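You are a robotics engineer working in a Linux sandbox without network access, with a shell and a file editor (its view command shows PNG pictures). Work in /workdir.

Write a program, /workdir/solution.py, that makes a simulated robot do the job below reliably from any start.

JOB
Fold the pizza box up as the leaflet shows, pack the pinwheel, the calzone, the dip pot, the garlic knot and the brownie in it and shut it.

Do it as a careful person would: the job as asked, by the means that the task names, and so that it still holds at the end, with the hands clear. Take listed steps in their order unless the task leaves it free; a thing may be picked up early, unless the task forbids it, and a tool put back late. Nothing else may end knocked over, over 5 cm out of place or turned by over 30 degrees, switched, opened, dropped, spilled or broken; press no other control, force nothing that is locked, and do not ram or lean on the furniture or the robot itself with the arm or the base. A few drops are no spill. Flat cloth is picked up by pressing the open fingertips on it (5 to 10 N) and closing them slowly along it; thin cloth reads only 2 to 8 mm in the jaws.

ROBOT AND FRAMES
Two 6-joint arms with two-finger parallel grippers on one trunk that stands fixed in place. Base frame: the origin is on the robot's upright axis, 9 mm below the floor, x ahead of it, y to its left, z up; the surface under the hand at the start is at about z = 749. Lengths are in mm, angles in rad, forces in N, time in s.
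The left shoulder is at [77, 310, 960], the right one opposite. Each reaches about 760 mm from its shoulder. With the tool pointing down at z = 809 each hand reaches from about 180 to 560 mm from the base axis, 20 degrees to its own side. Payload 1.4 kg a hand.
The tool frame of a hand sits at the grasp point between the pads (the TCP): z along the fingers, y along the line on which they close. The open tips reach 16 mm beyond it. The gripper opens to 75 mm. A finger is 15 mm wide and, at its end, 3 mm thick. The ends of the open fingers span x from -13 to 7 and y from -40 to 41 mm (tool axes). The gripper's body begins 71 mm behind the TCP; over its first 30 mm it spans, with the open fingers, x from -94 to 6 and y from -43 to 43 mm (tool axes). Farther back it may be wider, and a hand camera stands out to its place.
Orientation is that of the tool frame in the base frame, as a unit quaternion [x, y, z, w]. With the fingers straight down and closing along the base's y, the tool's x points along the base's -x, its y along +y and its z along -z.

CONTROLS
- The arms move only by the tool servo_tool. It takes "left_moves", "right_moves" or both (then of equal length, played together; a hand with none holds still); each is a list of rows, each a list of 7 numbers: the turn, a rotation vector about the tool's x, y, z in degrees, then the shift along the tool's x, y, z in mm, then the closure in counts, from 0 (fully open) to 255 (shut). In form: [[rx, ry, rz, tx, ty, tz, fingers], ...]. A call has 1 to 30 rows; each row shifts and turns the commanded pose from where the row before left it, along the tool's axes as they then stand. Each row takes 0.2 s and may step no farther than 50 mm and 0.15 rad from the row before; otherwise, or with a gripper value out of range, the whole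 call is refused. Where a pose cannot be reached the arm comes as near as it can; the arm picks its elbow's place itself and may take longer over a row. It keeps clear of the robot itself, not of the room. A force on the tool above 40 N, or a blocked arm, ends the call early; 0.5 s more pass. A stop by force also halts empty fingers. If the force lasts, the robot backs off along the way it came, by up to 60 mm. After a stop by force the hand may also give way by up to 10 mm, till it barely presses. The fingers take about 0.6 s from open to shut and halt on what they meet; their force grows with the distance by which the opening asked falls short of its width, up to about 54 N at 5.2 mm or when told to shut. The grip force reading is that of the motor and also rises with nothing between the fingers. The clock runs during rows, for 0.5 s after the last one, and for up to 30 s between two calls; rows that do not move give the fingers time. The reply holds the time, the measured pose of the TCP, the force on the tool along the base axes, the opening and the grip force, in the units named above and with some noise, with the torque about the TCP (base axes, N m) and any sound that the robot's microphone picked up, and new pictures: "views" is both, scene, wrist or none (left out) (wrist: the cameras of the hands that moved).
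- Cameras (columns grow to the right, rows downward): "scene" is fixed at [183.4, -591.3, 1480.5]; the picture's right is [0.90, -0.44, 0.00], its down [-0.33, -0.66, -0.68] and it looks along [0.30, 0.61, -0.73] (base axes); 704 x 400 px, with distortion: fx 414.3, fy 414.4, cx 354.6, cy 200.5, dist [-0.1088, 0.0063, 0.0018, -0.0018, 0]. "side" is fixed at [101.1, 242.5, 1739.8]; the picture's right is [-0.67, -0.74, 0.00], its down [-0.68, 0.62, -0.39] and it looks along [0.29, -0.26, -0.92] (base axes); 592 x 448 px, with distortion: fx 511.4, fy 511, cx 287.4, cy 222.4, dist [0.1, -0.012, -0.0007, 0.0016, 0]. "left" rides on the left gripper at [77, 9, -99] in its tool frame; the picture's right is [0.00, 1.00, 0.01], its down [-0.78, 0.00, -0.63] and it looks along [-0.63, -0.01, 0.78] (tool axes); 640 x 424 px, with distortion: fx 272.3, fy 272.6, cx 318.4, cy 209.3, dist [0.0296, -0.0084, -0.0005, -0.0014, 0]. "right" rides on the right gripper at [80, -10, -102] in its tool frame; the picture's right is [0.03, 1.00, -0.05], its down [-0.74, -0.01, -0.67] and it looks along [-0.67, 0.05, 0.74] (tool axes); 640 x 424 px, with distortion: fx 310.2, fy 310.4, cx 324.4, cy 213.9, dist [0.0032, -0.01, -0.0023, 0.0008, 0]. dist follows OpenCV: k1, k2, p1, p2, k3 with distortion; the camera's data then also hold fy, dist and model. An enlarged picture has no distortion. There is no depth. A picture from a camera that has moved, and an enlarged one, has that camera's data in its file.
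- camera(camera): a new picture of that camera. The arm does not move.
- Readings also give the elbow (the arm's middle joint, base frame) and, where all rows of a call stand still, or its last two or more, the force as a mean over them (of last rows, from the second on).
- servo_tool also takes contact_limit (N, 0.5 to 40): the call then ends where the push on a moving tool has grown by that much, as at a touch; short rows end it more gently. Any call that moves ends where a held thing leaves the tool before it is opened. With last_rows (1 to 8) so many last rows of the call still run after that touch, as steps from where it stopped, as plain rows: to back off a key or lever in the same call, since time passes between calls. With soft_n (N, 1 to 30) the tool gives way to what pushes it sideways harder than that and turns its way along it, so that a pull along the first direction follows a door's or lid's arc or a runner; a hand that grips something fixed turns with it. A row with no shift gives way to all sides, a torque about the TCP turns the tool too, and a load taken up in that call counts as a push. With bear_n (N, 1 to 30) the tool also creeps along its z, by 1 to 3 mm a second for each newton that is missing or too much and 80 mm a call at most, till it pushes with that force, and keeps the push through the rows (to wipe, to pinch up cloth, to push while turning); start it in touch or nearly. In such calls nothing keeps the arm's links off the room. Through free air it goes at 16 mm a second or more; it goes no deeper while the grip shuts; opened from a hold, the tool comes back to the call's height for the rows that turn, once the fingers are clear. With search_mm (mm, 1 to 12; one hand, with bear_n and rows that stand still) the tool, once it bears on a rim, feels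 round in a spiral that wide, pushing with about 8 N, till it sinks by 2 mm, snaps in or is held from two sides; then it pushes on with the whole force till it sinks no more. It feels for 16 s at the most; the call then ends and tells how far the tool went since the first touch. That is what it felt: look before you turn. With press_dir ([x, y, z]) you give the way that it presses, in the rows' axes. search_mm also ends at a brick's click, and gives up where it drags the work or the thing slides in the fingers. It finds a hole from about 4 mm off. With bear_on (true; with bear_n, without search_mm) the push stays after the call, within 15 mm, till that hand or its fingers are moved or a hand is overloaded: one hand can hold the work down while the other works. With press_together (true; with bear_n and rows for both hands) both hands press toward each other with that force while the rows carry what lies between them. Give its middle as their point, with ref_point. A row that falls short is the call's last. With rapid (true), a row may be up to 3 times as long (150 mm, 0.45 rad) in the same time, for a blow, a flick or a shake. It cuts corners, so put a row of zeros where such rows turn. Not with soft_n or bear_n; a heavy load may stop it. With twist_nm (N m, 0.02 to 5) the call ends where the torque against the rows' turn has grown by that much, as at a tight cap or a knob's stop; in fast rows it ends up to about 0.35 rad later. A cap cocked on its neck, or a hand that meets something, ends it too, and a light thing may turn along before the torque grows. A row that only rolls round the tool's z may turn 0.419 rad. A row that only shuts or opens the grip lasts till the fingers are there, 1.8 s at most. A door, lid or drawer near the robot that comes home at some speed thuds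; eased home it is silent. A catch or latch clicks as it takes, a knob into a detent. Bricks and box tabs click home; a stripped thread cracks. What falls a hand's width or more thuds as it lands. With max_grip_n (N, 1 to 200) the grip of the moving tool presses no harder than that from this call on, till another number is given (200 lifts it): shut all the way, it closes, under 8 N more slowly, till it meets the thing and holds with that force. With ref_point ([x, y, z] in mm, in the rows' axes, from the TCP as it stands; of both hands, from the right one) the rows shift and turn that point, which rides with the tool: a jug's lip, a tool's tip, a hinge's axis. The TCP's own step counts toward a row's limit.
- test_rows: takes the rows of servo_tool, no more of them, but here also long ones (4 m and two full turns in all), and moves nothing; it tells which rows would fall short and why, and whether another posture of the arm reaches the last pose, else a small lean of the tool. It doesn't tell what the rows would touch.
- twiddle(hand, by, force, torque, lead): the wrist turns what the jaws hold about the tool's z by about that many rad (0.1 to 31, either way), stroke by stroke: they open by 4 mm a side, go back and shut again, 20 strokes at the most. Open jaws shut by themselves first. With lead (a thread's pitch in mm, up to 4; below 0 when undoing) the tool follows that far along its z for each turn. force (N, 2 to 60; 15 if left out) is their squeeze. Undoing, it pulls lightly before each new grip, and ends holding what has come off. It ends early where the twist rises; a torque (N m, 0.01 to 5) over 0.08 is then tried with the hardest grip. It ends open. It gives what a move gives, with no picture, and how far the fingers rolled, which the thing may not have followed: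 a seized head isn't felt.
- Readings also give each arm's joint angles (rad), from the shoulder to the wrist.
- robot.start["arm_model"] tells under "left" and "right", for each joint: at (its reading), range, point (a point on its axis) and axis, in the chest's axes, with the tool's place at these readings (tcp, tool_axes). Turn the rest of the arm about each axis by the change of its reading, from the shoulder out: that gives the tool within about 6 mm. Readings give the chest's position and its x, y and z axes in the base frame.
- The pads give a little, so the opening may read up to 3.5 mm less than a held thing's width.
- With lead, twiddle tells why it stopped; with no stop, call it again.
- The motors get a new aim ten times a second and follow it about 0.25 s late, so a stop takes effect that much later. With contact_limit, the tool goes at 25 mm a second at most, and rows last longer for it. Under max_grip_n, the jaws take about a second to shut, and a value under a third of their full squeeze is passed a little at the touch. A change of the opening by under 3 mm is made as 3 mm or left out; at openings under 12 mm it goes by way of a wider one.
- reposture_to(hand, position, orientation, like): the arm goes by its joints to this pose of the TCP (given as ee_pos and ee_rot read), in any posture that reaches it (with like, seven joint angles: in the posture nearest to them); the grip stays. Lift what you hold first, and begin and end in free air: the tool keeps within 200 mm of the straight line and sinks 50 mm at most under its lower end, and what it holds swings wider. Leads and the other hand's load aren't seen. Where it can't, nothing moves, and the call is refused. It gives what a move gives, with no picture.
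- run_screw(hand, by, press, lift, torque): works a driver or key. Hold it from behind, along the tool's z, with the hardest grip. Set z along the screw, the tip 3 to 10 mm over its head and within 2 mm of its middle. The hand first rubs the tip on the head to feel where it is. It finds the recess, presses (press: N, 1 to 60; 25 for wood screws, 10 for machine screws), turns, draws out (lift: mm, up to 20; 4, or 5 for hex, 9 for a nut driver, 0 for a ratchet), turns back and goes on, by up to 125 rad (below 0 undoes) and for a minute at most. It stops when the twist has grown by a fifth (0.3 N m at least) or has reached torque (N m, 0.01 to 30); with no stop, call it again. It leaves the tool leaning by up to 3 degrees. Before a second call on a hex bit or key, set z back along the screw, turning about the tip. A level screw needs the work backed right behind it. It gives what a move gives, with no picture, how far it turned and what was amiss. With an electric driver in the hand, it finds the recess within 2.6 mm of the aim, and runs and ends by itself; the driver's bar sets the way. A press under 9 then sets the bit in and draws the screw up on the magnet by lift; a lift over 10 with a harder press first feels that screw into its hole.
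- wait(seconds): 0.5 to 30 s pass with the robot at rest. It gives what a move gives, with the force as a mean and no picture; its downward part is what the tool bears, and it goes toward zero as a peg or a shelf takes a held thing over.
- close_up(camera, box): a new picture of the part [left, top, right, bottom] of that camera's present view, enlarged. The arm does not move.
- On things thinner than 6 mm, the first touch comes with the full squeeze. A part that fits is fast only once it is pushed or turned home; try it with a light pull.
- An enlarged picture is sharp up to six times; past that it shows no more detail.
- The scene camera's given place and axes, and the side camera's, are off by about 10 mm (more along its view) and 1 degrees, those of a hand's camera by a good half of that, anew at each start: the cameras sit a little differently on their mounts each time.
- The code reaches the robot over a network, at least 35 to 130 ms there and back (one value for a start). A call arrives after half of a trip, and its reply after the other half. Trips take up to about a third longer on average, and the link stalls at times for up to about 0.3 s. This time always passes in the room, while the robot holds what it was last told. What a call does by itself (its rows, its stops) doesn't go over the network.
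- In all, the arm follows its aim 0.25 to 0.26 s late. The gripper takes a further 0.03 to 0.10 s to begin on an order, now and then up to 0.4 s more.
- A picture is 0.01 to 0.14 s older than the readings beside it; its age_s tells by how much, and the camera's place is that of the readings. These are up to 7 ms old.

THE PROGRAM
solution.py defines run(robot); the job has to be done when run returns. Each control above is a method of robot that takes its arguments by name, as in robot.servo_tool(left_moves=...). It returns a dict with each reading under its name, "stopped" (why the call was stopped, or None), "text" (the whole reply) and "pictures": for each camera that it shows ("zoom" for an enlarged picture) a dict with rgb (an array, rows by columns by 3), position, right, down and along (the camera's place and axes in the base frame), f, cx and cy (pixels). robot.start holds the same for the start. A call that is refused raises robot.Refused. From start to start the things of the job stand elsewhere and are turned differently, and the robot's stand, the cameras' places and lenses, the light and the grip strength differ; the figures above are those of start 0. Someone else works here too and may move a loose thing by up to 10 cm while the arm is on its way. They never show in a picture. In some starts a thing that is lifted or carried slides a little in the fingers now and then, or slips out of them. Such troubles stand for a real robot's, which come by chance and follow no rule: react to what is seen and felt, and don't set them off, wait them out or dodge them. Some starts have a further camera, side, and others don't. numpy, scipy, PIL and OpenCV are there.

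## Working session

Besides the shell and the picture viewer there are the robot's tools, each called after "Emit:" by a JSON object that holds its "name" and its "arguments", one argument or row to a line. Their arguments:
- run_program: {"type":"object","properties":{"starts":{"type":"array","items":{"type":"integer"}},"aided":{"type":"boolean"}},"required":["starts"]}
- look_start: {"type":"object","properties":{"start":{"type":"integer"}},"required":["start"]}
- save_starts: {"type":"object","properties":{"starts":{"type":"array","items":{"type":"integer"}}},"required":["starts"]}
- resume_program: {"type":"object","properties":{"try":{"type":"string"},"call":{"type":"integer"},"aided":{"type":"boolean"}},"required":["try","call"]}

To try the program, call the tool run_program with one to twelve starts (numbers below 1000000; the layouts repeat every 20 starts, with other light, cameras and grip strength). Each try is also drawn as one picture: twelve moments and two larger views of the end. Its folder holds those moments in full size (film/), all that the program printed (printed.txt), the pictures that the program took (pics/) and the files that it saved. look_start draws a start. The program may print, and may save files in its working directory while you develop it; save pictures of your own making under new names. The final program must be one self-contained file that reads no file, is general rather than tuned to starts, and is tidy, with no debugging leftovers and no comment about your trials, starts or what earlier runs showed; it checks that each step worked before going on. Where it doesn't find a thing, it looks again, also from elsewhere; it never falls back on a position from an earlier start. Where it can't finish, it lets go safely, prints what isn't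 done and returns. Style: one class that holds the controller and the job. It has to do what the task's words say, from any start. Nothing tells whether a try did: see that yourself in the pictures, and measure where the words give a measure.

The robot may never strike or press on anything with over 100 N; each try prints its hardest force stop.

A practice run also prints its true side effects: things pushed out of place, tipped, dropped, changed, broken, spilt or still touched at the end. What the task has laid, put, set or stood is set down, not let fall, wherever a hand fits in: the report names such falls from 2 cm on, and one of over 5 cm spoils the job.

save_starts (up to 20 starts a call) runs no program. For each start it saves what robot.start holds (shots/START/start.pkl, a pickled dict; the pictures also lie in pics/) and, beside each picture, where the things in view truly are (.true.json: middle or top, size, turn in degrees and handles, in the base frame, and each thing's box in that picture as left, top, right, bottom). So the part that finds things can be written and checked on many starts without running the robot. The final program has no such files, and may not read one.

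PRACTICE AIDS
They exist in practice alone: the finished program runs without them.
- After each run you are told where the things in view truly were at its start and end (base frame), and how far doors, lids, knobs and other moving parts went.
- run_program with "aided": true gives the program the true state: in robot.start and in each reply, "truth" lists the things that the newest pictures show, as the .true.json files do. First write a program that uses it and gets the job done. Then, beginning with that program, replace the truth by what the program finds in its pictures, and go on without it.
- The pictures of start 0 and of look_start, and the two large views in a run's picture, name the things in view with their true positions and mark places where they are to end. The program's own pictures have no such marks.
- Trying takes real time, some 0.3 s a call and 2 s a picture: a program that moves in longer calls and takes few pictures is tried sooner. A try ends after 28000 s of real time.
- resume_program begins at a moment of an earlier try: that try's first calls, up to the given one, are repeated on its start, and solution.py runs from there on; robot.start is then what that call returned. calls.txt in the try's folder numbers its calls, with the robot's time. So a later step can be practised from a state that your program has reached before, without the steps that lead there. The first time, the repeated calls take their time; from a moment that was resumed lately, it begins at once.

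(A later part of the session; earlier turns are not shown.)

```bash
cd /workdir && cat src/g_job.py
```

```text
    # ------------------------------------------------------------------ making room

    def margins(self, routine, shapes, places):
        """The room that a routine and these shapes of the box have with the box at each of places."""
        turns, margins = rz(places[:, 3]), np.full(len(places), 99.0)
        normal, edge = self.table_edge
        ends = places[:, None, :3] + np.array([[0, -130, 0], [0, 130, 0]]) @ np.swapaxes(turns, 1, 2)
        margins = np.minimum(margins, np.min(ends @ normal, 1) - edge - 65)
        for shape in shapes:
            margins = np.minimum(margins, self.box_room(shape, places))
        for part in routine:
            for tip, axes, *load in part["stops"][::-1][::1 + len(part["stops"]) // 6]:
                alive = margins > min(-15, margins.max() - 1)
                tips = places[alive, :3] + turns[alive] @ tip
                room = self.room(part["hand"], tips, turns[alive] @ axes, part["opening"], [turns[alive] @ v for v in load])
                margins[alive] = np.minimum(margins[alive], room)
        return margins

    @staticmethod
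    def crowding(routine, places):
        """How near the arms come to each other in a routine, with the box at each of places."""
        turns, balls, gaps = rz(places[:, 3]), {}, [np.full(len(places), 99.0)]
        for part in [*openers(routine).values(), *routine]:
            for tip, axes, *_ in part["stops"][::-1][::1 + len(part["stops"]) // 6]:
                balls[part["hand"]] = arm_balls(part["hand"], places[:, :3] + turns @ tip, turns @ axes, part["opening"])
                if len(balls) == 2:
                    gaps.append([ball_gaps(*pair).min() for pair in zip(*balls.values())])
        return np.min(gaps, 0) + 3

    def box_room(self, shape, places):
        """How far the box is from the things round it, at each of places."""
        points = folded({**shape, **dict.fromkeys(PLACE, 0.0)})[::5]
        points = places[:, None, :3] + points @ np.swapaxes(rz(places[:, 3]), 1, 2)
        balls = np.dstack([points, np.zeros(points.shape[:2])])
        gaps = [block_gaps(balls, block) for block in self.blocks.values()] + [ball_gaps(balls, arm) - 8 for arm in self.reserved]
        return np.min([*gaps, 530 - np.abs(points[..., 1])], (0, 2))

    def margin(self, routine, shapes=()):
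        """The room that a routine has with the box where it stands."""
        here = np.array([[self.box[k] for k in PLACE]])
        return min(self.margins(routine, shapes, here)[0], self.crowding(routine, here)[0])

    def arrange(self, options, shapes):
        """Choose one of the routines that options gives; move the box first if none has room."""
        for enough in (6, 4, 2, 0, -4):
            here, routines = np.array([[self.box[k] for k in PLACE]]), options()
            forms = [{**self.box, **shape} for shape in ({}, *shapes)]
            margins = [self.margin(routine, forms[1:]) for routine in routines]
            self.note("margins", margins)
            if max(margins) >= enough:
                return routines[np.argmax(margins)]
            shifts = np.r_[self.random.normal(0, [45, 110, 0, 12], (3000, 4)), self.random.normal(0, [15, 30, 0, 4], (700, 4))]
            handles = self.handles()
            grips = [gripping(*handle) for handle in handles] or [sliding(0), sliding(55)]
            carrying = np.array([self.margins(grip, [], here + shifts).clip(max=self.margins(grip, [], here)) for grip in grips])
            on_the_way = np.min([self.box_room(self.box, here + shifts * k) for k in (0.2, 0.4, 0.6, 0.8)], 0)
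            free = on_the_way > min(5, self.box_room(self.box, here)[0] - 1)
            free &= carrying.max(0) > min(2, carrying.max() - 1)
            shifts, carrying = shifts[free], carrying[:, free]
            there = np.array([self.margins(routine, forms, here + shifts) for routine in routines])
            effort = np.linalg.norm(shifts * [1, 1, 0, 3], axis=1) / 25
            few = np.argsort(effort - np.minimum(there.max(0), 20))[:150]
            there = np.minimum(there[:, few], [self.crowding(routine, here + shifts[few]) for routine in routines]).max(0)
            there = np.minimum(there, self.crowding(grips[0], here + shifts[few]))
            choice = np.argmax(np.minimum(there, 20) - effort[few])
            best = few[choice]
            self.note("move", here[0], "by", shifts[best], there[choice], carrying[:, best])
            if there[choice] > max(margins) + 2:
                if handles:
                    self.carry(here[0] + shifts[best], *handles[carrying[:, best].argmax()])
                else:
                    self.slide(here[0] + shifts[best], 55 * carrying[:, best].argmax())
                self.observe()
        raise Trouble("there is no room to work on the box")

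    def slide(self, place, x):
        """Slide the open blank to a place under the shut fingertips of both hands."""
        start, routine = np.array([self.box[k] for k in PLACE]), sliding(x, 8)
        self.begin(routine)
        ways = {hand: [] for hand in SIDE}
        for values in np.linspace(start, place, 6):
            self.box.update(zip(PLACE, values))
            for part in routine:
                ways[part["hand"]].append(self.placed(part["stops"])[-1])
        goals = {hand: way[-1][0] for hand, way in ways.items()}
        for _ in range(10):
            self.play({hand: self.track(hand, way, 12, 2) for hand, way in ways.items()})
            misses = {hand: (goals[hand] - self.pose(hand)[0]) * [1, 1, 0] for hand in SIDE}
            self.note("   insist", np.int32(np.r_[misses["left"][:2], misses["right"][:2]]))
            if max(map(np.linalg.norm, misses.values())) < 5:
                break
            ways = {hand: [(way[-1][0] + capped(1.5 * misses[hand], 14), *way[-1][1:])] for hand, way in ways.items()}
        ends = {hand: self.pose(hand) for hand in SIDE}
        self.play({hand: self.track(hand, [(tip, axes, -8 * UP, NONE), (tip, axes), (tip + 90 * UP, axes)], 20, 0)
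                   for hand, (tip, axes) in ends.items()})

    def carry(self, place, hand, point, axes):
        """Carry the box to a place by a wall."""
        start = np.array([self.box[k] for k in PLACE])
        self.begin(gripping(hand, point, axes))
        way = []
        for values in np.linspace(start, place, 5):
            self.box.update(zip(PLACE, values))
            way += self.placed([stop(point + 3 * UP, axes)])
        self.move(hand, *way, step=12, rest=1)
        self.insist(hand, way[-1:] * 3, 12, 15)
        self.perform(releasing(hand, point, axes))

    def handles(self):
        """The grips by which the box can be carried as it is now."""
        if locked(self.box):
            return [("right", FRONT_GRIP, leaning(0))]
        return [(hand, np.array([97.5 * out, 0, 28]), outward(hand, -10)) for hand in SIDE
                for name, out in (("far side", 1), ("near side", -1)) if self.box[name] > 70]

    def begin(self, routine):
        """Go to the start of a routine and perform it, unless the box has been moved meanwhile."""
        self.approach(routine)
        self.confirm_box()
        self.perform(routine)

    # ------------------------------------------------------------------ folding

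    @contextmanager
    def attempt(self, *guesses):
        """Try something that may leave the box in one of the guessed shapes; let go if it fails; then look."""
        try:
            yield
        except Trouble as trouble:
            self.note("TROUBLE", trouble)
            self.let_go()
        self.observe(*guesses)

    def crease(self, name, options, top, wanted, passable, shapes=()):
        """Bend a panel to top, and then as much farther as it takes for it to stay at the angle wanted."""
        for attempt in range(TRIES):
            if self.box[name] >= ((wanted + passable) / 2 if attempt < 2 else passable):
                return
            self.note("AGAIN" if attempt else "first", name, self.box[name], top)
            with self.attempt({name: wanted}):
                self.begin(self.arrange(lambda: options(top), shapes))
            if self.box[name] > wanted - 25:
                top += np.clip(1.2 * (wanted - self.box[name]), 0, 10)
        if self.box[name] < passable:
            raise Trouble(f"the {name} does not stay folded")

    def fold_sides(self):
        def pinches(name):
            return [pinch_side(hand, name, self.box) for hand in SIDE]

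        for name in sorted(("far side", "near side"), key=lambda name: -min(6, max(map(self.margin, pinches(name))))):
            self.crease(name, lambda _: pinches(name), 0, 24, 17)
            self.crease(name, lambda top: [fold_side(hand, name, self.box, top) for hand in SIDE], 147, 88, 80)
            self.mark(name)

    def fold_ears(self):
        for name in ("far back ear", "near back ear", "near front ear", "far front ear"):
            self.crease(name, lambda top: [fold_ear(name, self.box, top)], 153, 87, 72)
            self.mark(name)

    def press_tabs(self):
        """Squeeze the rolled front wall low down and lean the hand over, till both tabs have clicked."""
        self.heard, foot = "", np.array([0, -98, 9])
        for farthest in (-15, -20, -20):
            self.perform([act("right", 34, *[stop(foot + 2 * ALONG, leaning(0))] * 4, firm=20), act("right", SHUT, rest=4)])
            for lean in range(-5, farthest - 1, -5):
                self.perform([act("right", SHUT, stop(foot, leaning(lean)), rest=1)])
                if self.heard.count("click") > 1:
                    break
            self.move("right", self.pose("right"))
            if self.heard.count("click") > 1:
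                break
        self.perform([act("right", 40, *(stop(foot + z * UP, leaning(-5)) for z in (3, 3, 80)), step=20)])

    def lock_front(self):
        for _ in range(TRIES):
            if locked(self.box):
                return
            self.crease("front wall", lambda _: [raise_front(wall) for wall in (-1, 1)], 0, 36, 28)
            self.mark("front up")
            with self.attempt(LOCKED, CURLED):
                routine = self.arrange(lambda: [roll_front(wall, self.box) for wall in (-1, 1)], [])
                self.begin(routine[:-2])
                self.press_tabs()
                self.perform(routine[-2:])
        if not locked(self.box):
            raise Trouble("the front wall does not lock")

    def fold_lid(self):
        raised = [{"back wall": angle} for angle in (15, 30, 50, 70, 90)]
        self.crease("back wall", lambda _: [raise_lid(self.box, x) for x in (30, -30)], 90, 30, 22, raised)
        self.mark("raised")
        for name, top, wanted, passable in (("near wing", 157, 89, 83), ("far wing", 157, 89, 83), ("flap", 100, 56, 45)):
            self.crease(name, lambda top: [held(fold_lid_edge(name, self.box, top, tilt)) for tilt in (12, 22, 32)],
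                        top, wanted, passable)
            self.mark(name)

    # ------------------------------------------------------------------ packing

    def packed(self, name):
        return name in self.food and np.max(np.abs(self.local(self.food[name][:3])[:2])) < 80

    def elbow_room(self, name, hand, tips, axes, width, panels=PANELS):
        """How far the hand and its arm are from the table, panels of the box and all the food but name."""
        balls, frames = arm_balls(hand, tips, axes, width)[..., :-UPPER_ARM, :], panel_frames(self.box)
        body = balls[..., 2 * len(FINGER_BALLS):, :]
        body[..., 3] += 6
        gaps = [panel_gaps(balls, frames, panel).min(-1) for panel in panels if panel != "base"]
        gaps += [ball_gaps(balls, food_balls(other, piece)).min(-1) for other, piece in self.food.items() if other != name]
        return np.min([*gaps, np.min(body[..., 2] - body[..., 3], -1) - self.box["z"] - 4], 0)

    def grip_width(self, name):
        return np.ptp(FOOD[name][:, 1]) * self.food[name][4]

    def grip_point(self, name, axes):
        return self.food[name][:3] + 4 * UP + (axes @ [2, 0, 8]) * [1, 1, 0]

    def grips(self, name, panels=PANELS):
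        """The ways to take a piece of food past these panels, the best first: merit, hand, heading and pitch."""
        headings, period, grips = np.arange(0, 360, 4.0), SYMMETRY.get(name, 1), []
        askew = np.abs((headings - self.food[name][3] + period / 2) % period - period / 2)
        opening = min(OPEN, self.grip_width(name) + 22)
        for hand, pitch in product(SIDE, (-5, -18, -28, -36, -44, -50)):
            axes = facing(headings, pitch)
            tips = [self.grip_point(name, axes) + back * retreat(axes) for back in (0, 20, 45, 75)]
            gaps = np.min([self.room(hand, tip, axes, opening, apart=("tray", "food")) for tip in tips[::3]]
                          + [self.elbow_room(name, hand, tip, axes, opening, panels) for tip in tips], 0)
            merits = np.minimum(gaps, 14) + 6 * np.minimum(gaps - 4, 0) - askew * period / 270 + pitch / 5
            grips.append((merits.max(), hand, headings[merits.argmax()], pitch))
        return sorted(grips, reverse=True)

    def make_way(self, name):
        """See to it that the box is within reach of the hand that takes a piece of food, and not in its way."""
        grip, unhindered = self.grips(name)[0], self.grips(name, ())[0]
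        _, hand, heading, pitch = grip if grip[0] > min(0, unhindered[0] - 3) else unhindered
        axes, yaw = facing(heading, pitch), self.box["yaw"]
        packed = {other: self.local(self.food[other][:3]) for other in filter(self.packed, FOOD)}
        self.reserved = [arm_balls(hand, self.grip_point(name, axes) + back * retreat(axes), axes, OPEN) for back in (0, 60)]
        try:
            self.arrange(lambda: [reaching(hand)], [])
        finally:
            self.reserved = []
            for other, place in packed.items():
                self.food[other][:4] = *self.at(*place), self.food[other][3] + self.box["yaw"] - yaw

    def best_place(self, name, hand, heading, pitch):
        """The pose that sets a piece down as far toward a free corner of the box as there is room, and its merit."""
        x, y, turn = np.mgrid[-64:65:4.0, -64:65:4.0, 0:360:15.0].reshape(3, -1)
        turn += (self.box["yaw"] - heading) % 15
        piece, period = self.food[name], SYMMETRY.get(name, 1)
        yaw = heading + np.round((piece[3] - heading) / period) * period
        spots = np.c_[x, y, np.full(len(x), CARD)] @ rz(self.box["yaw"]).T + self.at(0, 0, 0)
        pieces = np.c_[spots, yaw + turn, np.full(len(x), piece[4])]
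        extent = np.abs(self.local(food_points(name, pieces))[..., :2] - [0, 2]).max(1)
        gaps = 86 - extent.max(1)
        for other in self.food.keys() - {name}:
            gaps = np.minimum(gaps, ball_gaps(food_balls(name, pieces), food_balls(other, self.food[other])).min(1))
        outward_merit = (np.abs(x) + np.abs(y - 2)) / 8 * (sum(map(self.packed, FOOD)) < len(FOOD) - 1)
        few = np.argsort(-2 * np.minimum(gaps, 5) - outward_merit - self.random.uniform(0, 3, len(x)))[:1500]
        axes = facing(heading + turn[few], pitch)
        tips = spots[few] + self.grip_point(name, axes) - piece[:3] + UP
        opening = self.grip_width(name) + 9
        gaps = np.min([gaps[few], self.elbow_room(name, hand, tips, axes, opening),
                       *(self.room(hand, tips + rise * UP, axes, opening) - 2 for rise in (0, 75))], 0)
        merits = 0.2 * np.minimum(gaps, 12) + np.minimum(gaps - 5, 0) + 5 * np.minimum(gaps - 1, 0) + outward_merit[few]
        best = merits.argmax()
        return merits[best], gaps[best], (tips[best], axes[best]), pieces[few[best]]

    def plan_fetch(self, name):
        """The hand, the grip and the place for a piece of food."""
        plans = []
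        for merit, hand, heading, pitch in self.grips(name)[:5]:
            if not plans or merit + 15 > max(plan[0] for plan in plans):
                more, gap, pose, piece = self.best_place(name, hand, heading, pitch)
                plans.append((merit + more, gap, hand, facing(heading, pitch), pose, piece))
                self.note("  plan", name, hand, heading, pitch, merit, more, gap, self.local(piece[:3]))
        return max(plans, key=lambda plan: plan[0])

    def confirm_food(self, name, hand):
        """Check from where the hand is that a piece of food and those next to it still lie where they were seen."""
        before, place = self.food, self.food[name][:3]
        self.search_food([self.look(hand), self.look("scene", place + ring(130, 0))])
        now, self.food = self.food, before
        for other, piece in before.items():
            spot = now.get(other, piece + 99 * (other == name))[:3]
            if np.linalg.norm(spot - piece[:3]) > (15 if other == name else 22) and (other == name or np.linalg.norm(spot - place) < 80):
                raise Trouble(f"the {other} has been moved")

    def take(self, name, hand, axes, wary):
        """Close in on a piece of food, grip it gently and lift it."""
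        tip = self.grip_point(name, axes)
        self.opening[hand] = min(OPEN, self.grip_width(name) + 22)
        self.swing({OTHER[hand]: self.parking(OTHER[hand]), hand: (tip + 75 * retreat(axes), axes)}, rest=2)
        for back in (38, 0):
            if wary:
                self.confirm_food(name, hand)
            self.insist(hand, [(tip + (back + more) * retreat(axes), axes) for more in (22, 10, 0, 0)], 10, 8)
        self.tr("at grip " + name)
        self.opening[hand] = SHUT
        self.move(hand, rest=9, squeeze=GENTLE)
        self.note("  gripped", self.width(hand), self.grip_width(name), self.reading[hand + "_gripper_force"], self.pose(hand)[0] - tip)
        self.move(hand, (tip + 15 * UP, axes), (tip + 30 * UP + 50 * retreat(axes), axes), step=12, squeeze=GENTLE)

    def holds(self, name, hand):
        return self.width(hand) > 0.45 * self.grip_width(name)

    def fetch(self, name, wary):
        """Take a piece of food and set it down in the box."""
        self.mark("fetch " + name)
        self.make_way(name)
        _, gap, hand, axes, (tip, turn), piece = self.plan_fetch(name)
        if gap < -3:
            raise Trouble(f"there is no room for the {name} in the box")
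        self.take(name, hand, axes, wary)
        if self.holds(name, hand):
            self.swing({hand: (tip + 75 * UP, turn)}, rest=1, squeeze=GENTLE)
        if not self.holds(name, hand):
            raise Trouble(f"the {name} has slipped from the fingers")
        self.insist(hand, [(tip + rise * UP, turn) for rise in (58, 45, 25, 10, 0)], 10, 7, GENTLE)
        self.note("  at place", self.pose(hand)[0] - tip, self.width(hand))
        self.opening[hand] = min(OPEN, max(self.width(hand) + 11, self.grip_width(name) + 5))
        self.move(hand, rest=3)
        self.move(hand, (tip + 75 * UP, turn), step=12, rest=1)
        self.food[name] = piece

    def find_food(self):
        """Look into the box and at the tray, and find every piece of food."""
        middle, axes, half = self.blocks["tray"]
        tray = middle + 9 * UP + np.array([(x, y, 0) for x in (-1, 1) for y in np.linspace(-1, 1, 7)]) * half @ axes.T
        views = self.observe()
        for spread in (1, 1.5, 2):
            views += self.look_around(middle + spread * (tray - middle), 270 + 60 * spread)
            self.search_food(views)
            if len(self.food) == len(FOOD):
                return

    def pack(self):
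        tried = []
        for _ in range(3 * len(FOOD)):
            self.find_food()
            waiting = [name for name in FOOD if name in self.food and not self.packed(name) and tried.count(name) < TRIES]
            if not waiting:
                break
            tried.append(waiting[0])
            try:
                self.fetch(waiting[0], tried.count(waiting[0]) < 3)
            except Trouble as trouble:
                self.note("TROUBLE", trouble)
                self.let_go()
        if not all(map(self.packed, FOOD)):
            raise Trouble("not in the box: " + ", ".join(name for name in FOOD if not self.packed(name)))

    def let_go(self):
        """Take the load off both hands, open them and lift them clear of the box."""
        for hand in SIDE:
            with suppress(Trouble):
                tip, axes = self.pose(hand)
                self.move(hand, (tip, axes), rest=1, squeeze=GENTLE)
                self.opening[hand] = min(OPEN, self.width(hand) + 20)
                self.move(hand, (tip, axes), (tip, axes), (tip + max(self.box["z"] + 110 - tip[2], 0) * UP, axes))
            with suppress(self.robot.Refused):
                self.settle(hand)

    # ------------------------------------------------------------------ shutting

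    def shut(self):
        self.mark("to shut")
        for _ in range(TRIES):
            if self.box["back wall"] + self.box["lid"] > 177.5:
                return
            with self.attempt(CLOSED, *AJAR):
                self.begin(self.arrange(lambda: [shut_lid(self.box)], [{"back wall": 90, "lid": angle} for angle in (0, 45)]))
        raise Trouble("the lid does not stay shut")

    # ------------------------------------------------------------------ the whole job

    def run(self):
        steps = {"find the blank": self.calibrate, "find the tray": self.survey_table,
                 "raise the sides": self.fold_sides, "fold the ears in": self.fold_ears,
                 "lock the front wall": self.lock_front, "fold the lid": self.fold_lid,
                 "pack the food": self.pack, "shut the box": self.shut}
        failures = 0
        while steps and failures < 2:
            name = next(iter(steps))
            try:
                if failures and "tray" in self.blocks:
                    self.observe()
                steps[name]()
                del steps[name]
                failures = 0
            except (Trouble, self.robot.Refused) as trouble:
                print(f"Could not {name}: {trouble}")
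                self.let_go()
                failures += 1
        with suppress(Trouble, self.robot.Refused):
            self.park(*SIDE)
        print("Not done: " + ", ".join(steps) if steps else "The box is folded, packed and shut.")


def run(robot):
    PizzaBoxJob(robot).run()
```

```bash
cd /workdir && cat src/a_head.py
```

```text
"""Fold a pizza box from its flat blank, pack five pieces of food in it and shut it.

Lengths are in mm. The box frame has its origin on the table under the middle of the
base, x across the box (away from the robot), y toward the lid and z up.
"""
import re
from contextlib import contextmanager, suppress
from itertools import product

import cv2
import numpy as np
from scipy.ndimage import map_coordinates
from scipy.optimize import least_squares
from scipy.spatial.distance import cdist
from scipy.spatial.transform import Rotation

SIDE = {"left": 1.0, "right": -1.0}
OTHER = {"left": "right", "right": "left"}
ACROSS, ALONG, UP = np.eye(3)
NONE = np.zeros(3)
DOWN = np.diag([-1.0, 1.0, -1.0])
OPEN, SHUT = 75.0, 0.0
ROWS = 30
TRIES = 6
PLACE = ("x", "y", "z", "yaw")

# The arms: link lengths, joint limits, joint stiffness (N m / rad), friction (rad) and weights (N).
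TCP = np.array([44.0, 0.0, 166.3])
TIP = np.array([1.5, 0.0, 15.0])
TIP_CORNERS = np.array([[6.3, -38.5, 14.2], [6.3, 38.5, 14.2]])
LOWER = np.array([-2.5, -1.5, 0.42, -1.535, -1.535, -2.059])
UPPER = np.array([2.5, 2.05, 3.05, 1.535, 1.535, 2.059])
STIFFNESS = np.array([80.0, 80.0, 80.0, 10.0, 10.0, 10.0])
GEAR_FLEX = 0.09
FRICTION = np.radians([0.4, 1.3, 0.95, 1.25, 1.0, 0.72])
PLATE = (np.array([0.0, 0.0, 821.0]), np.eye(3), np.array([162.0, 440.0, 37.0]))
TRUNK = (np.array([-55.0, 0.0, 1250.0]), np.eye(3), np.array([55.0, 55.0, 430.0]))
WEIGHTS = 9.81 * np.array([0, 1.47, 0.98, 0.47, 0.4, 0.6])

# What is unknown about an arm, each with its count and expected size.
ARM_ERRORS = {
    "lens": (3, 8.0), "aim": (3, 0.012), "zero": (6, np.radians([1, 1, 1, 4, 4, 4])),
    "shift": (3, 20.0), "lean": (3, 0.02), "sag": (6, np.radians([0, 0.06, 0.06, 0.6, 0.6, 0])),
    "play": (6, 0.002),
}
ERROR_COUNT = sum(count for count, _ in ARM_ERRORS.values())

# The blank: for each panel its parent, a point on its crease, the crease's axis and its outline.
CARD = 3.0


def mirrored(outline):
    return [(-x, y) for x, y in outline[::-1]]


def symmetric(half):
    return half + mirrored(half)


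WALL = [(96.5, -98.2), (147.3, -98.2), (147.3, 98.2), (96.5, 98.2)]
FRONT_EAR = [(99.5, -98.2), (99.5, -157.6), (135.2, -157.6), (145.3, -137.6), (145.3, -98.2)]
BACK_EAR = [(145.3, 98.2), (145.3, 136.4), (135.2, 156.4), (99.5, 156.4), (99.5, 98.2)]
WING = [(92.2, 159.0), (100.6, 160.8), (109.3, 166.1), (117.6, 175.4), (126.1, 188.9),
        (134.7, 205.8), (134.7, 321.5), (92.2, 338.3)]
SLOT = [(34.8, -97.0), (34.8, -92.4), (71.4, -92.4), (71.4, -97.0)]
PANELS = {
    "base": (None, (0, 0), (1, 0), symmetric([(96.5, -101.5), (96.5, 101.5)])),
    "far side": ("base", (96.5, 0), (0, -1), WALL),
    "near side": ("base", (-96.5, 0), (0, 1), mirrored(WALL)),
    "far front ear": ("far side", (122, -98.2), (-1, 0), FRONT_EAR),
    "near front ear": ("near side", (-122, -98.2), (-1, 0), mirrored(FRONT_EAR)),
    "far back ear": ("far side", (122, 98.2), (1, 0), BACK_EAR),
    "near back ear": ("near side", (-122, 98.2), (1, 0), mirrored(BACK_EAR)),
    "front wall": ("base", (0, -101.5), (-1, 0),
                   symmetric([(97.7, -152.6), (97.7, -107.0), (96.5, -101.5)])),
    "wall top": ("front wall", (0, -152.6), (-1, 0), symmetric([(93.5, -159.5), (93.5, -152.6)])),
    "inner wall": ("wall top", (0, -159.5), (-1, 0),
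                   symmetric([(36.0, -207.8), (37.5, -210.8), (69.0, -210.8), (70.5, -207.8),
                              (90.5, -207.8), (93.5, -159.5)])),
    "back wall": ("base", (0, 101.5), (1, 0), symmetric([(96.4, 101.5), (96.4, 152.6)])),
    "lid": ("back wall", (0, 152.6), (1, 0), symmetric([(92.2, 152.6), (92.2, 345.5)])),
    "far wing": ("lid", (92.2, 250), (0, -1), WING),
    "near wing": ("lid", (-92.2, 250), (0, 1), mirrored(WING)),
    "flap": ("lid", (0, 345.5), (1, 0), symmetric([(86.8, 345.5), (75.2, 387.8)])),
}

# The angles of the panels when the front wall is locked or has sprung back, and when the lid is shut or is not.
LOCKED = {"far side": 89, "near side": 89, "far front ear": 89, "near front ear": 89,
          "front wall": 90, "wall top": 81, "inner wall": 98}
CURLED = {"front wall": 50, "wall top": 50, "inner wall": 60}
CLOSED = {"back wall": 90, "lid": 92, "far wing": 89, "near wing": 89, "flap": 87, "far back ear": 89, "near back ear": 89}
AJAR = [{"back wall": 88, "lid": 76}, {"back wall": 70, "lid": 50}, {"back wall": 45, "lid": 35}]


def ring(radius, z, first=0, last=337.5, count=16):
    angles = np.radians(np.linspace(first, last, count))
    return np.stack([radius * np.cos(angles), radius * np.sin(angles), np.full(count, z)], 1)


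# The food: points on the surface of each piece, from the middle of its foot. It is gripped along y.
FOOD = {
    "pinwheel": np.r_[ring(24, 0), ring(25.5, 8), ring(24, 16), ring(19, 19)],
    "calzone": np.r_[ring(37, 2, -10, 190), ring(36, 8, -10, 190), ring(29, 16, -8, 188), ring(14, 23) + [0, 12, 0]] - [0, 15, 0],
    "dip pot": np.r_[ring(22, 0), ring(26, 19), ring(26, 21.5)],
    "garlic knot": np.r_[ring(15, 0), ring(21, 8), ring(17, 16), ring(8, 22)],
    "brownie": np.r_[ring(31, 0, 45, 315, 4), ring(30, 22, 45, 315, 4)],
}
SYMMETRY = {"calzone": 180, "brownie": 90}
GENTLE = 5.5

# The colour of each piece against white card (logs of red, red / green and green / blue),
# how much it varies, and in which direction it differs from what lies round it.
COLOURS = {
    "pinwheel": ((-0.25, 0.48, 0.58), (0.4, 0.19, 0.25), (0, 1, 1)),
    "calzone": ((-0.03, 0.27, 0.55), (0.3, 0.1, 0.17), (0.2, 1, 1)),
    "dip pot": ((0.0, -0.03, 0.03), (0.4, 0.1, 0.13), (2.5, 0, 0)),
    "garlic knot": ((-0.08, 0.12, 0.5), (0.35, 0.08, 0.2), (0.3, 0.5, 1.3)),
    "brownie": ((-1.25, 0.23, 0.15), (0.4, 0.1, 0.25), (-0.7, 1.5, 0)),
}


def about(axis, angle):
    """Turns by angles (rad) about the axis 0, 1 or 2."""
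    m, i, j = np.zeros((*np.shape(angle), 3, 3)), (axis + 1) % 3, (axis + 2) % 3
    m[..., axis, axis] = 1
    m[..., i, i] = m[..., j, j] = np.cos(angle)
    m[..., j, i] = np.sin(angle)
    m[..., i, j] = -m[..., j, i]
    return m


def rx(degrees):
    return about(0, np.radians(degrees))


def ry(degrees):
    return about(1, np.radians(degrees))


def rz(degrees):
    return about(2, np.radians(degrees))


def apply(matrices, vectors):
    return (matrices @ np.asarray(vectors, float)[..., None])[..., 0]


def turned(vector):
    return cv2.Rodrigues(np.asarray(vector, float))[0]


def turn_of(matrix):
    return Rotation.from_matrix(matrix).as_rotvec()


def unit(v):
    return v / np.maximum(np.linalg.norm(v, axis=-1, keepdims=True), 1e-9)


def capped(vector, length):
    return vector / max(1, np.linalg.norm(vector) / length)


def facing(heading, pitch=0.0):
    """Fingers down, their straight edge toward heading; pitch swings the tips that way (degrees)."""
    return rz(heading + 180) @ DOWN @ ry(pitch)


def retreat(axes):
    """The direction between straight up and back along the fingers."""
    return unit(0.4 * UP - axes[..., 2])


def shoulder(hand):
    return np.array([60.0, 300.0 * SIDE[hand], 960.0])


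def chain(hand, q):
    """The fingertip's place, the tool's axes, and the places and axes of the six joints."""
    r0 = about(2, q[..., 0])
    r1, r2, r3 = (r0 @ about(1, q[..., 1:k].sum(-1)) for k in (2, 3, 4))
    r5 = r3 @ about(0, q[..., 4]) @ about(2, q[..., 5])
    none = 0 * r0[..., 0]
    steps = [none + shoulder(hand), 20 * r0[..., 0], 264 * r1[..., 2], r2 @ [-60, 0, 245], 74 * r3[..., 2], none]
    places = np.cumsum(np.stack(steps, -2), -2)
    axes = np.stack([r0[..., 2], r0[..., 1], r0[..., 1], r0[..., 1], r3[..., 0], r5[..., 2]], -2)
    return places[..., 5, :] + r5 @ (TCP + TIP), r5, places, axes


def inverse(hand, tip, axes):
    """The joint angles for a pose of the fingertip; beyond reach the elbow leaves its range."""
    x, y, z = np.moveaxis(tip - axes @ (TCP + TIP) - shoulder(hand), -1, 0)
    swing = np.arctan2(y, x)
    m = about(2, -swing) @ axes
    pitch = np.arctan2(m[..., 0, 2], m[..., 2, 2]) % (2 * np.pi)
    out, rise = np.hypot(x, y) - 20 - 74 * np.sin(pitch), z - 74 * np.cos(pitch)
    fore = np.hypot(60, 245)
    bend = np.arccos(np.clip((out ** 2 + rise ** 2 - 264 ** 2 - fore ** 2) / (2 * 264 * fore), -1, 1))
    upper = np.arctan2(out, rise) - np.arctan2(fore * np.sin(bend), 264 + fore * np.cos(bend))
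    elbow = bend + np.arctan2(60, 245)
    return np.stack([swing, upper, elbow, pitch - upper - elbow,
                     -np.arcsin(np.clip(m[..., 1, 2], -1, 1)), np.arctan2(m[..., 1, 0], m[..., 1, 1])], -1)


def slack(q):
    """How far the nearest joint is from its limit."""
    return np.minimum(q - LOWER, UPPER - q).min(-1)


def overreach(hand, q, force=NONE, torque=NONE):
    """How far beyond q the command lies when the fingertip exerts a force and a torque (N m)."""
    tip, _, places, axes = chain(hand, q)
    torques = apply(np.cross(axes, tip[..., None, :] - places), force) / 1000 + apply(axes, torque)
    return torques * (1 + GEAR_FLEX) / STIFFNESS


def gravity_torques(hand, q):
    _, r, places, axes = chain(hand, q)
    centres = (places[..., [0, 1, 2, 4, 4, 4], :] + places[..., [0, 2, 3, 4, 4, 4], :]) / 2
    centres += np.array([0, 0, 0, 0, 10, 75])[:, None] * r[..., None, :, 2]
    beyond = np.triu(np.ones((6, 6))) * WEIGHTS
    levers = beyond @ centres - beyond.sum(1)[:, None] * places
    return (axes[..., 1] * levers[..., 0] - axes[..., 0] * levers[..., 1]) / 1000


def reading_error(hand, q, errors):
    """By how much the true joint angles q exceed what the motors read."""
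    tip, turn, places, axes = chain(hand, q)
    rates = np.concatenate([np.cross(axes, (tip - turn @ TIP)[..., None, :] - places) / 1000, axes], -1)
    damped = np.linalg.inv(np.swapaxes(rates, -1, -2) @ rates + 0.0004 * np.eye(6))
    shift = apply(rates, damped[..., :3] @ errors["shift"]) / 1000
    shift /= np.maximum(np.abs(shift).max(-1, keepdims=True) / 0.15, 1)
    return errors["zero"] + errors["sag"] * gravity_torques(hand, q) + shift


def true_pose(hand, q, errors, lag=0.0):
    """Where the fingertip truly is when the motors read q."""
    true = q
    for _ in range(5):
        true = q + reading_error(hand, true, errors)
    tip, axes, _, _ = chain(hand, true + errors["play"] * lag)
    lean = turned(errors["lean"])
    return (tip - shoulder(hand)) @ lean.T + shoulder(hand), lean @ axes


def unpack_errors(vector):
    errors, at = {}, 0
    for name, (count, size) in ARM_ERRORS.items():
        errors[name] = vector[at:at + count] * size
        at += count
    return errors


def between(start, stops, step, turn):
    """Poses from start through the stops, at most step (mm) and turn (rad) apart."""
    p, r = start[:2]
    poses = []
    for stop in stops:
        p1, r1 = np.asarray(stop[0], float), stop[1]
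        vector = turn_of(r.T @ r1)
        n = max(1, int(np.ceil(max(np.linalg.norm(p1 - p) / step, np.linalg.norm(vector) / turn))))
        poses += [(p + (p1 - p) * k / n, r @ turned(vector * k / n), *stop[2:]) for k in range(1, n + 1)]
        p, r = p1, r1
    return poses


def panel_frames(box):
    """For each panel the turn and shift that take it from the flat blank to where it is."""
    frames = {"base": (rz(box["yaw"]), np.array([box["x"], box["y"], box["z"]]))}
    for name, (parent, point, axis, _) in PANELS.items():
        if parent:
            r0, t0 = frames[parent]
            fold = about(abs(axis[1]), np.radians(box[name]) * sum(axis))
            pivot = np.array([*point, CARD / 2])
            frames[name] = (r0 @ fold, t0 + apply(r0, pivot - fold @ pivot))
    return frames


def locked(box):
    return box["front wall"] > 80 and box["wall top"] + box["inner wall"] > 165


def family(name):
    """A panel and all that hang on it."""
    return [name, *(member for child in PANELS if PANELS[child][0] == name for member in family(child))]


def rod(first, last, count):
    return np.linspace(first, last, count)


FINGER_BALLS = np.concatenate([
    rod((5, 1, 14, 2), (-1, 10, -48, 8), 9), rod((-2, 1, 14, 2), (-38, 7, -30, 7), 7),
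    rod((-48, 8, -37, 7), (-84, 11, -54, 8), 4), rod((-3, 15, -62, 10), (-85, 15, -62, 10), 7),
    rod((-6, 5, -8, 5), (-24, 11, -42, 11), 4)])
BODY_BALLS = np.concatenate([
    *(rod((x, -30, -83, 12), (x, 30, -83, 12), 4) for x in (-82, -44, -6)),
    rod((-44, 0, -110, 29), (-44, 0, -150, 29), 3), rod((0, 0, -102, 7), (75, 0, -113, 7), 7),
    [(90, 0, -115, 17)]])
UPPER_ARM = 7


def hand_balls(tip, axes, width):
    """Balls (centre and radius) that fill the fingers, the gripper and its camera."""
    finger = FINGER_BALLS + [0, width / 2, 0, 0]
    balls = np.concatenate([finger, finger * [1, -1, 1, 1], BODY_BALLS])
    centres = tip[..., None, :] + (balls[:, :3] - TIP) @ np.swapaxes(axes, -1, -2)
    return np.concatenate([centres, np.broadcast_to(balls[:, 3:], (*centres.shape[:-1], 1))], -1)


def arm_balls(hand, tip, axes, width):
    """The balls of a hand and those of its arm."""
    _, _, places, turns = chain(hand, inverse(hand, tip, axes))
    _, top, elbow, wrist, hub, _ = np.moveaxis(places, -2, 0)
    centres = np.concatenate([rod(hub, hub - 72 * turns[..., 4, :], 3), rod(wrist, elbow, 7),
                              rod(elbow, top, UPPER_ARM - 1), [top - 60 * UP]])
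    radii = np.broadcast_to([33] * 3 + [46] + [35] * 6 + [45] * UPPER_ARM, (*tip.shape[:-1], len(centres)))
    return np.concatenate([hand_balls(tip, axes, width),
                           np.concatenate([np.moveaxis(centres, 0, -2), radii[..., None]], -1)], -2)


def food_points(name, piece):
    """The surface of a piece of food that is given by its x, y, z, yaw and scale."""
    return piece[..., None, :3] + piece[..., 4, None, None] * FOOD[name] @ np.swapaxes(rz(piece[..., 3]), -1, -2)


def food_borders(name, piece, eye):
    """Pairs of points, one within and one without the outline of a piece as the eye sees it."""
    if name == "dip pot":
        radii = np.array([[23.8, 18, 24.3, 24], [20.8, 20.8, 28, 31]])
        return piece[:3] + piece[4] * np.array([np.concatenate([ring(r, 21.5, count=24) for r in row]) for row in radii])
    middle, spokes = piece[:3] + 11 * UP, ring(1, 0, 0, 345, 24)[:, :2]
    ray, rays = middle - eye, food_points(name, piece) - eye
    plane = unit(np.array([np.cross(ray, UP), np.cross(ray, np.cross(ray, UP))]))
    normals, limits = hull_lines(rays @ plane.T * (ray @ ray / (rays @ ray))[:, None])
    gaps = np.array([[-2, -5], [2, 4]])[..., None, None]
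    reach = np.min((limits + gaps) / np.maximum(spokes @ normals.T, 1e-6), -1, keepdims=True)
    return middle + (spokes * reach).reshape(2, -1, 2) @ plane


def food_balls(name, piece):
    """Balls that fill a piece of food."""
    normals, limits = hull_lines(FOOD[name][:, :2])
    spokes = ring(1, 0)
    reach = np.min((limits - 11) / np.maximum(spokes[:, :2] @ normals.T, 1e-6), 1, keepdims=True)
    centres = np.r_[spokes * reach, [NONE]] + 13 * UP
    centres = piece[..., None, :3] + piece[..., 4, None, None] * centres @ np.swapaxes(rz(piece[..., 3]), -1, -2)
    return np.concatenate([centres, np.full((*centres.shape[:-1], 1), 11.0)], -1)


def block_gaps(balls, block):
    """How far balls are from a block, given by its middle, axes and half sizes."""
    middle, axes, half = block
    out = np.abs((balls[..., :3] - middle) @ axes) - half
    return np.linalg.norm(np.maximum(out, 0), axis=-1) + np.minimum(out.max(-1), 0) - balls[..., 3]


def hull_lines(outline):
    corners = cv2.convexHull(np.float32(outline))[:, 0].astype(float)
    normals = unit(np.roll(corners, -1, 0) - corners)[:, ::-1] * [1, -1]
    return normals, np.sum(normals * corners, 1)


HULLS = {name: hull_lines(panel[3]) for name, panel in PANELS.items()}


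def panel_gaps(balls, frames, name):
    """How far balls are from one panel of the box."""
    flat = (balls[..., :3] - frames[name][1]) @ frames[name][0]
    beside = np.max(flat[..., :2] @ HULLS[name][0].T - HULLS[name][1], -1)
    above = np.abs(flat[..., 2] - CARD / 2) - CARD / 2
    return np.hypot(np.maximum(beside, 0), np.maximum(above, 0)) - balls[..., 3]


def ball_gaps(balls, others):
    """How far balls are from the nearest of some others."""
    gaps = cdist(balls[..., :3].reshape(-1, 3), others[:, :3]) - others[:, 3]
    return gaps.min(1).reshape(balls.shape[:-1]) - balls[..., 3]


def behind_balls(eye, points, balls):
    """Which points are hidden from the eye by balls."""
    centres = balls[..., :3] - eye
    ahead = centres @ unit(points - eye).T
    beside = np.sum(centres ** 2, -1, keepdims=True) - ahead ** 2
    return np.any((beside < balls[..., 3:] ** 2) & (ahead > 40) & (ahead < np.linalg.norm(points - eye, axis=1)), -2)


def mid_planes(box):
    """For each shape that box holds, the axes of all panels and their origins halfway through the card."""
    frames = panel_frames(box).values()
    turns = np.stack(np.broadcast_arrays(*(np.reshape(turn, (-1, 3, 3)) for turn, _ in frames)), 1)
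    return turns, np.stack([np.broadcast_to(shift, (len(turns), 3)) for _, shift in frames], 1) + CARD / 2 * turns[..., 2]


def covered(eye, points, turns, origins):
    """Which points are hidden from an eye above by panels with these mid planes, or by the robot's plate."""
    near, far = (np.float32((p - origins[:, :, None]) @ turns) for p in (points[..., None, :, :], eye))
    covers = near[..., 2] * np.sign(far[..., 2]) < -0.5
    share = near[..., 2] / np.where(covers, near[..., 2] - far[..., 2], 1)
    for k in (0, 1):
        crossing = near[..., k] + share * (far[..., k] - near[..., k])
        covers &= (crossing > PANEL_BOUNDS[:, :1, k] - 1) & (crossing < PANEL_BOUNDS[:, 1:, k] + 1)
    (x, _, z), (front, _, top) = np.moveaxis(points, -1, 0), PLATE[0] + PLATE[2]
    passes = [x + (eye[0] - x) * np.maximum(level - z, 0) / np.maximum(eye[2] - z, 1) for level in (top, top - 2 * PLATE[2][2])]
    return covers.any(1) | (np.minimum(*passes) < front + 3) & (z < top)


def project(view, points):
    """The pixels of points in a view, and which of them lie in the picture."""
    d = (np.asarray(points, float) - view["position"]) @ view["axes"]
    depth = np.maximum(d[..., 2], 1.0)
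    x, y = np.clip(d[..., 0] / depth, -2, 2), np.clip(d[..., 1] / depth, -2, 2)
    k1, k2, p1, p2, _ = view["dist"]
    r2 = x * x + y * y
    k = 1 + k1 * r2 + k2 * r2 * r2
    u = view["cx"] + view["f"] * (x * k + 2 * p1 * x * y + p2 * (r2 + 2 * x * x))
    v = view["cy"] + view["fy"] * (y * k + p1 * (r2 + 2 * y * y) + 2 * p2 * x * y)
    rows, columns = view["rgb"].shape[:2]
    corner = (max(view["cx"], columns - view["cx"]) ** 2 + max(view["cy"], rows - view["cy"]) ** 2)
    inside = (d[..., 2] > 20) & (r2 < 1.6 * corner / view["f"] ** 2)
    return np.stack([u, v], -1), inside & (u > 3) & (u < columns - 4) & (v > 3) & (v < rows - 4)


def sample(image, pixels, order=1):
    return map_coordinates(image, [pixels[..., 1], pixels[..., 0]], order=order, mode="nearest")


def pick(image, pixels):
    """The values of an image at the nearest pixels."""
    columns, rows = (np.clip(pixels[..., k] + 0.5, 0, image.shape[1 - k] - 1).astype(int) for k in (0, 1))
    return image.reshape(-1, *image.shape[2:]).take(rows * image.shape[1] + columns, 0)


def harmonics(directions):
    """Directions in a picture, in a form whose product with another is the sum of cos(a) and cos(2a)."""
    x, y = np.moveaxis(unit(directions), -1, 0)
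    return np.stack([x, y, x * x - y * y, 2 * x * y], -1)


def lattice(reach, step):
    """Level shifts in both directions, up to reach."""
    steps = np.arange(-reach, reach + 0.01, step)
    return np.array(list(product(steps, steps, [0.0])))


def outlines(step):
    """Points along the panels' outlines, their outward normals, their panels and the panel beyond (-1: none)."""
    shapes = [np.float32(panel[3]) for panel in PANELS.values()]
    entries = []
    for owner, outline in [*enumerate(shapes), (0, SLOT), (0, mirrored(SLOT))]:
        corners = np.array(outline, float)
        for a, b in zip(corners, np.roll(corners, -1, 0)):
            length, along = np.linalg.norm(b - a), unit(b - a)
            normal = np.array([along[1], -along[0]])
            for s in np.linspace(2, length - 2, int(max(length - 1.5, 0) / step)):
                beside = tuple(map(float, a + along * s + 0.7 * normal))
                beyond = [k for k, shape in enumerate(shapes) if k != owner and cv2.pointPolygonTest(shape, beside, False) >= 0]
                entries.append(([*(a + along * s), CARD], [*normal, 0.0], owner, max(beyond, default=-1)))
    return [np.array(column) for column in zip(*entries)]


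OUTLINES = outlines(3.0)
EDGE_POINTS, EDGE_NORMALS, EDGE_OWNERS, _ = (column[OUTLINES[3] < 0] for column in OUTLINES)
PANEL_BOUNDS = np.array([[np.min(panel[3], 0), np.max(panel[3], 0)] for panel in PANELS.values()], np.float32)


def folded(box, points=EDGE_POINTS, owners=EDGE_OWNERS):
    """Where points of the flat blank are when it is placed and folded as box tells."""
    frames = panel_frames(box)
    turns, shifts = (np.array([frames[name][k] for name in PANELS]) for k in (0, 1))
    return apply(turns[owners], points) + shifts[owners]
```

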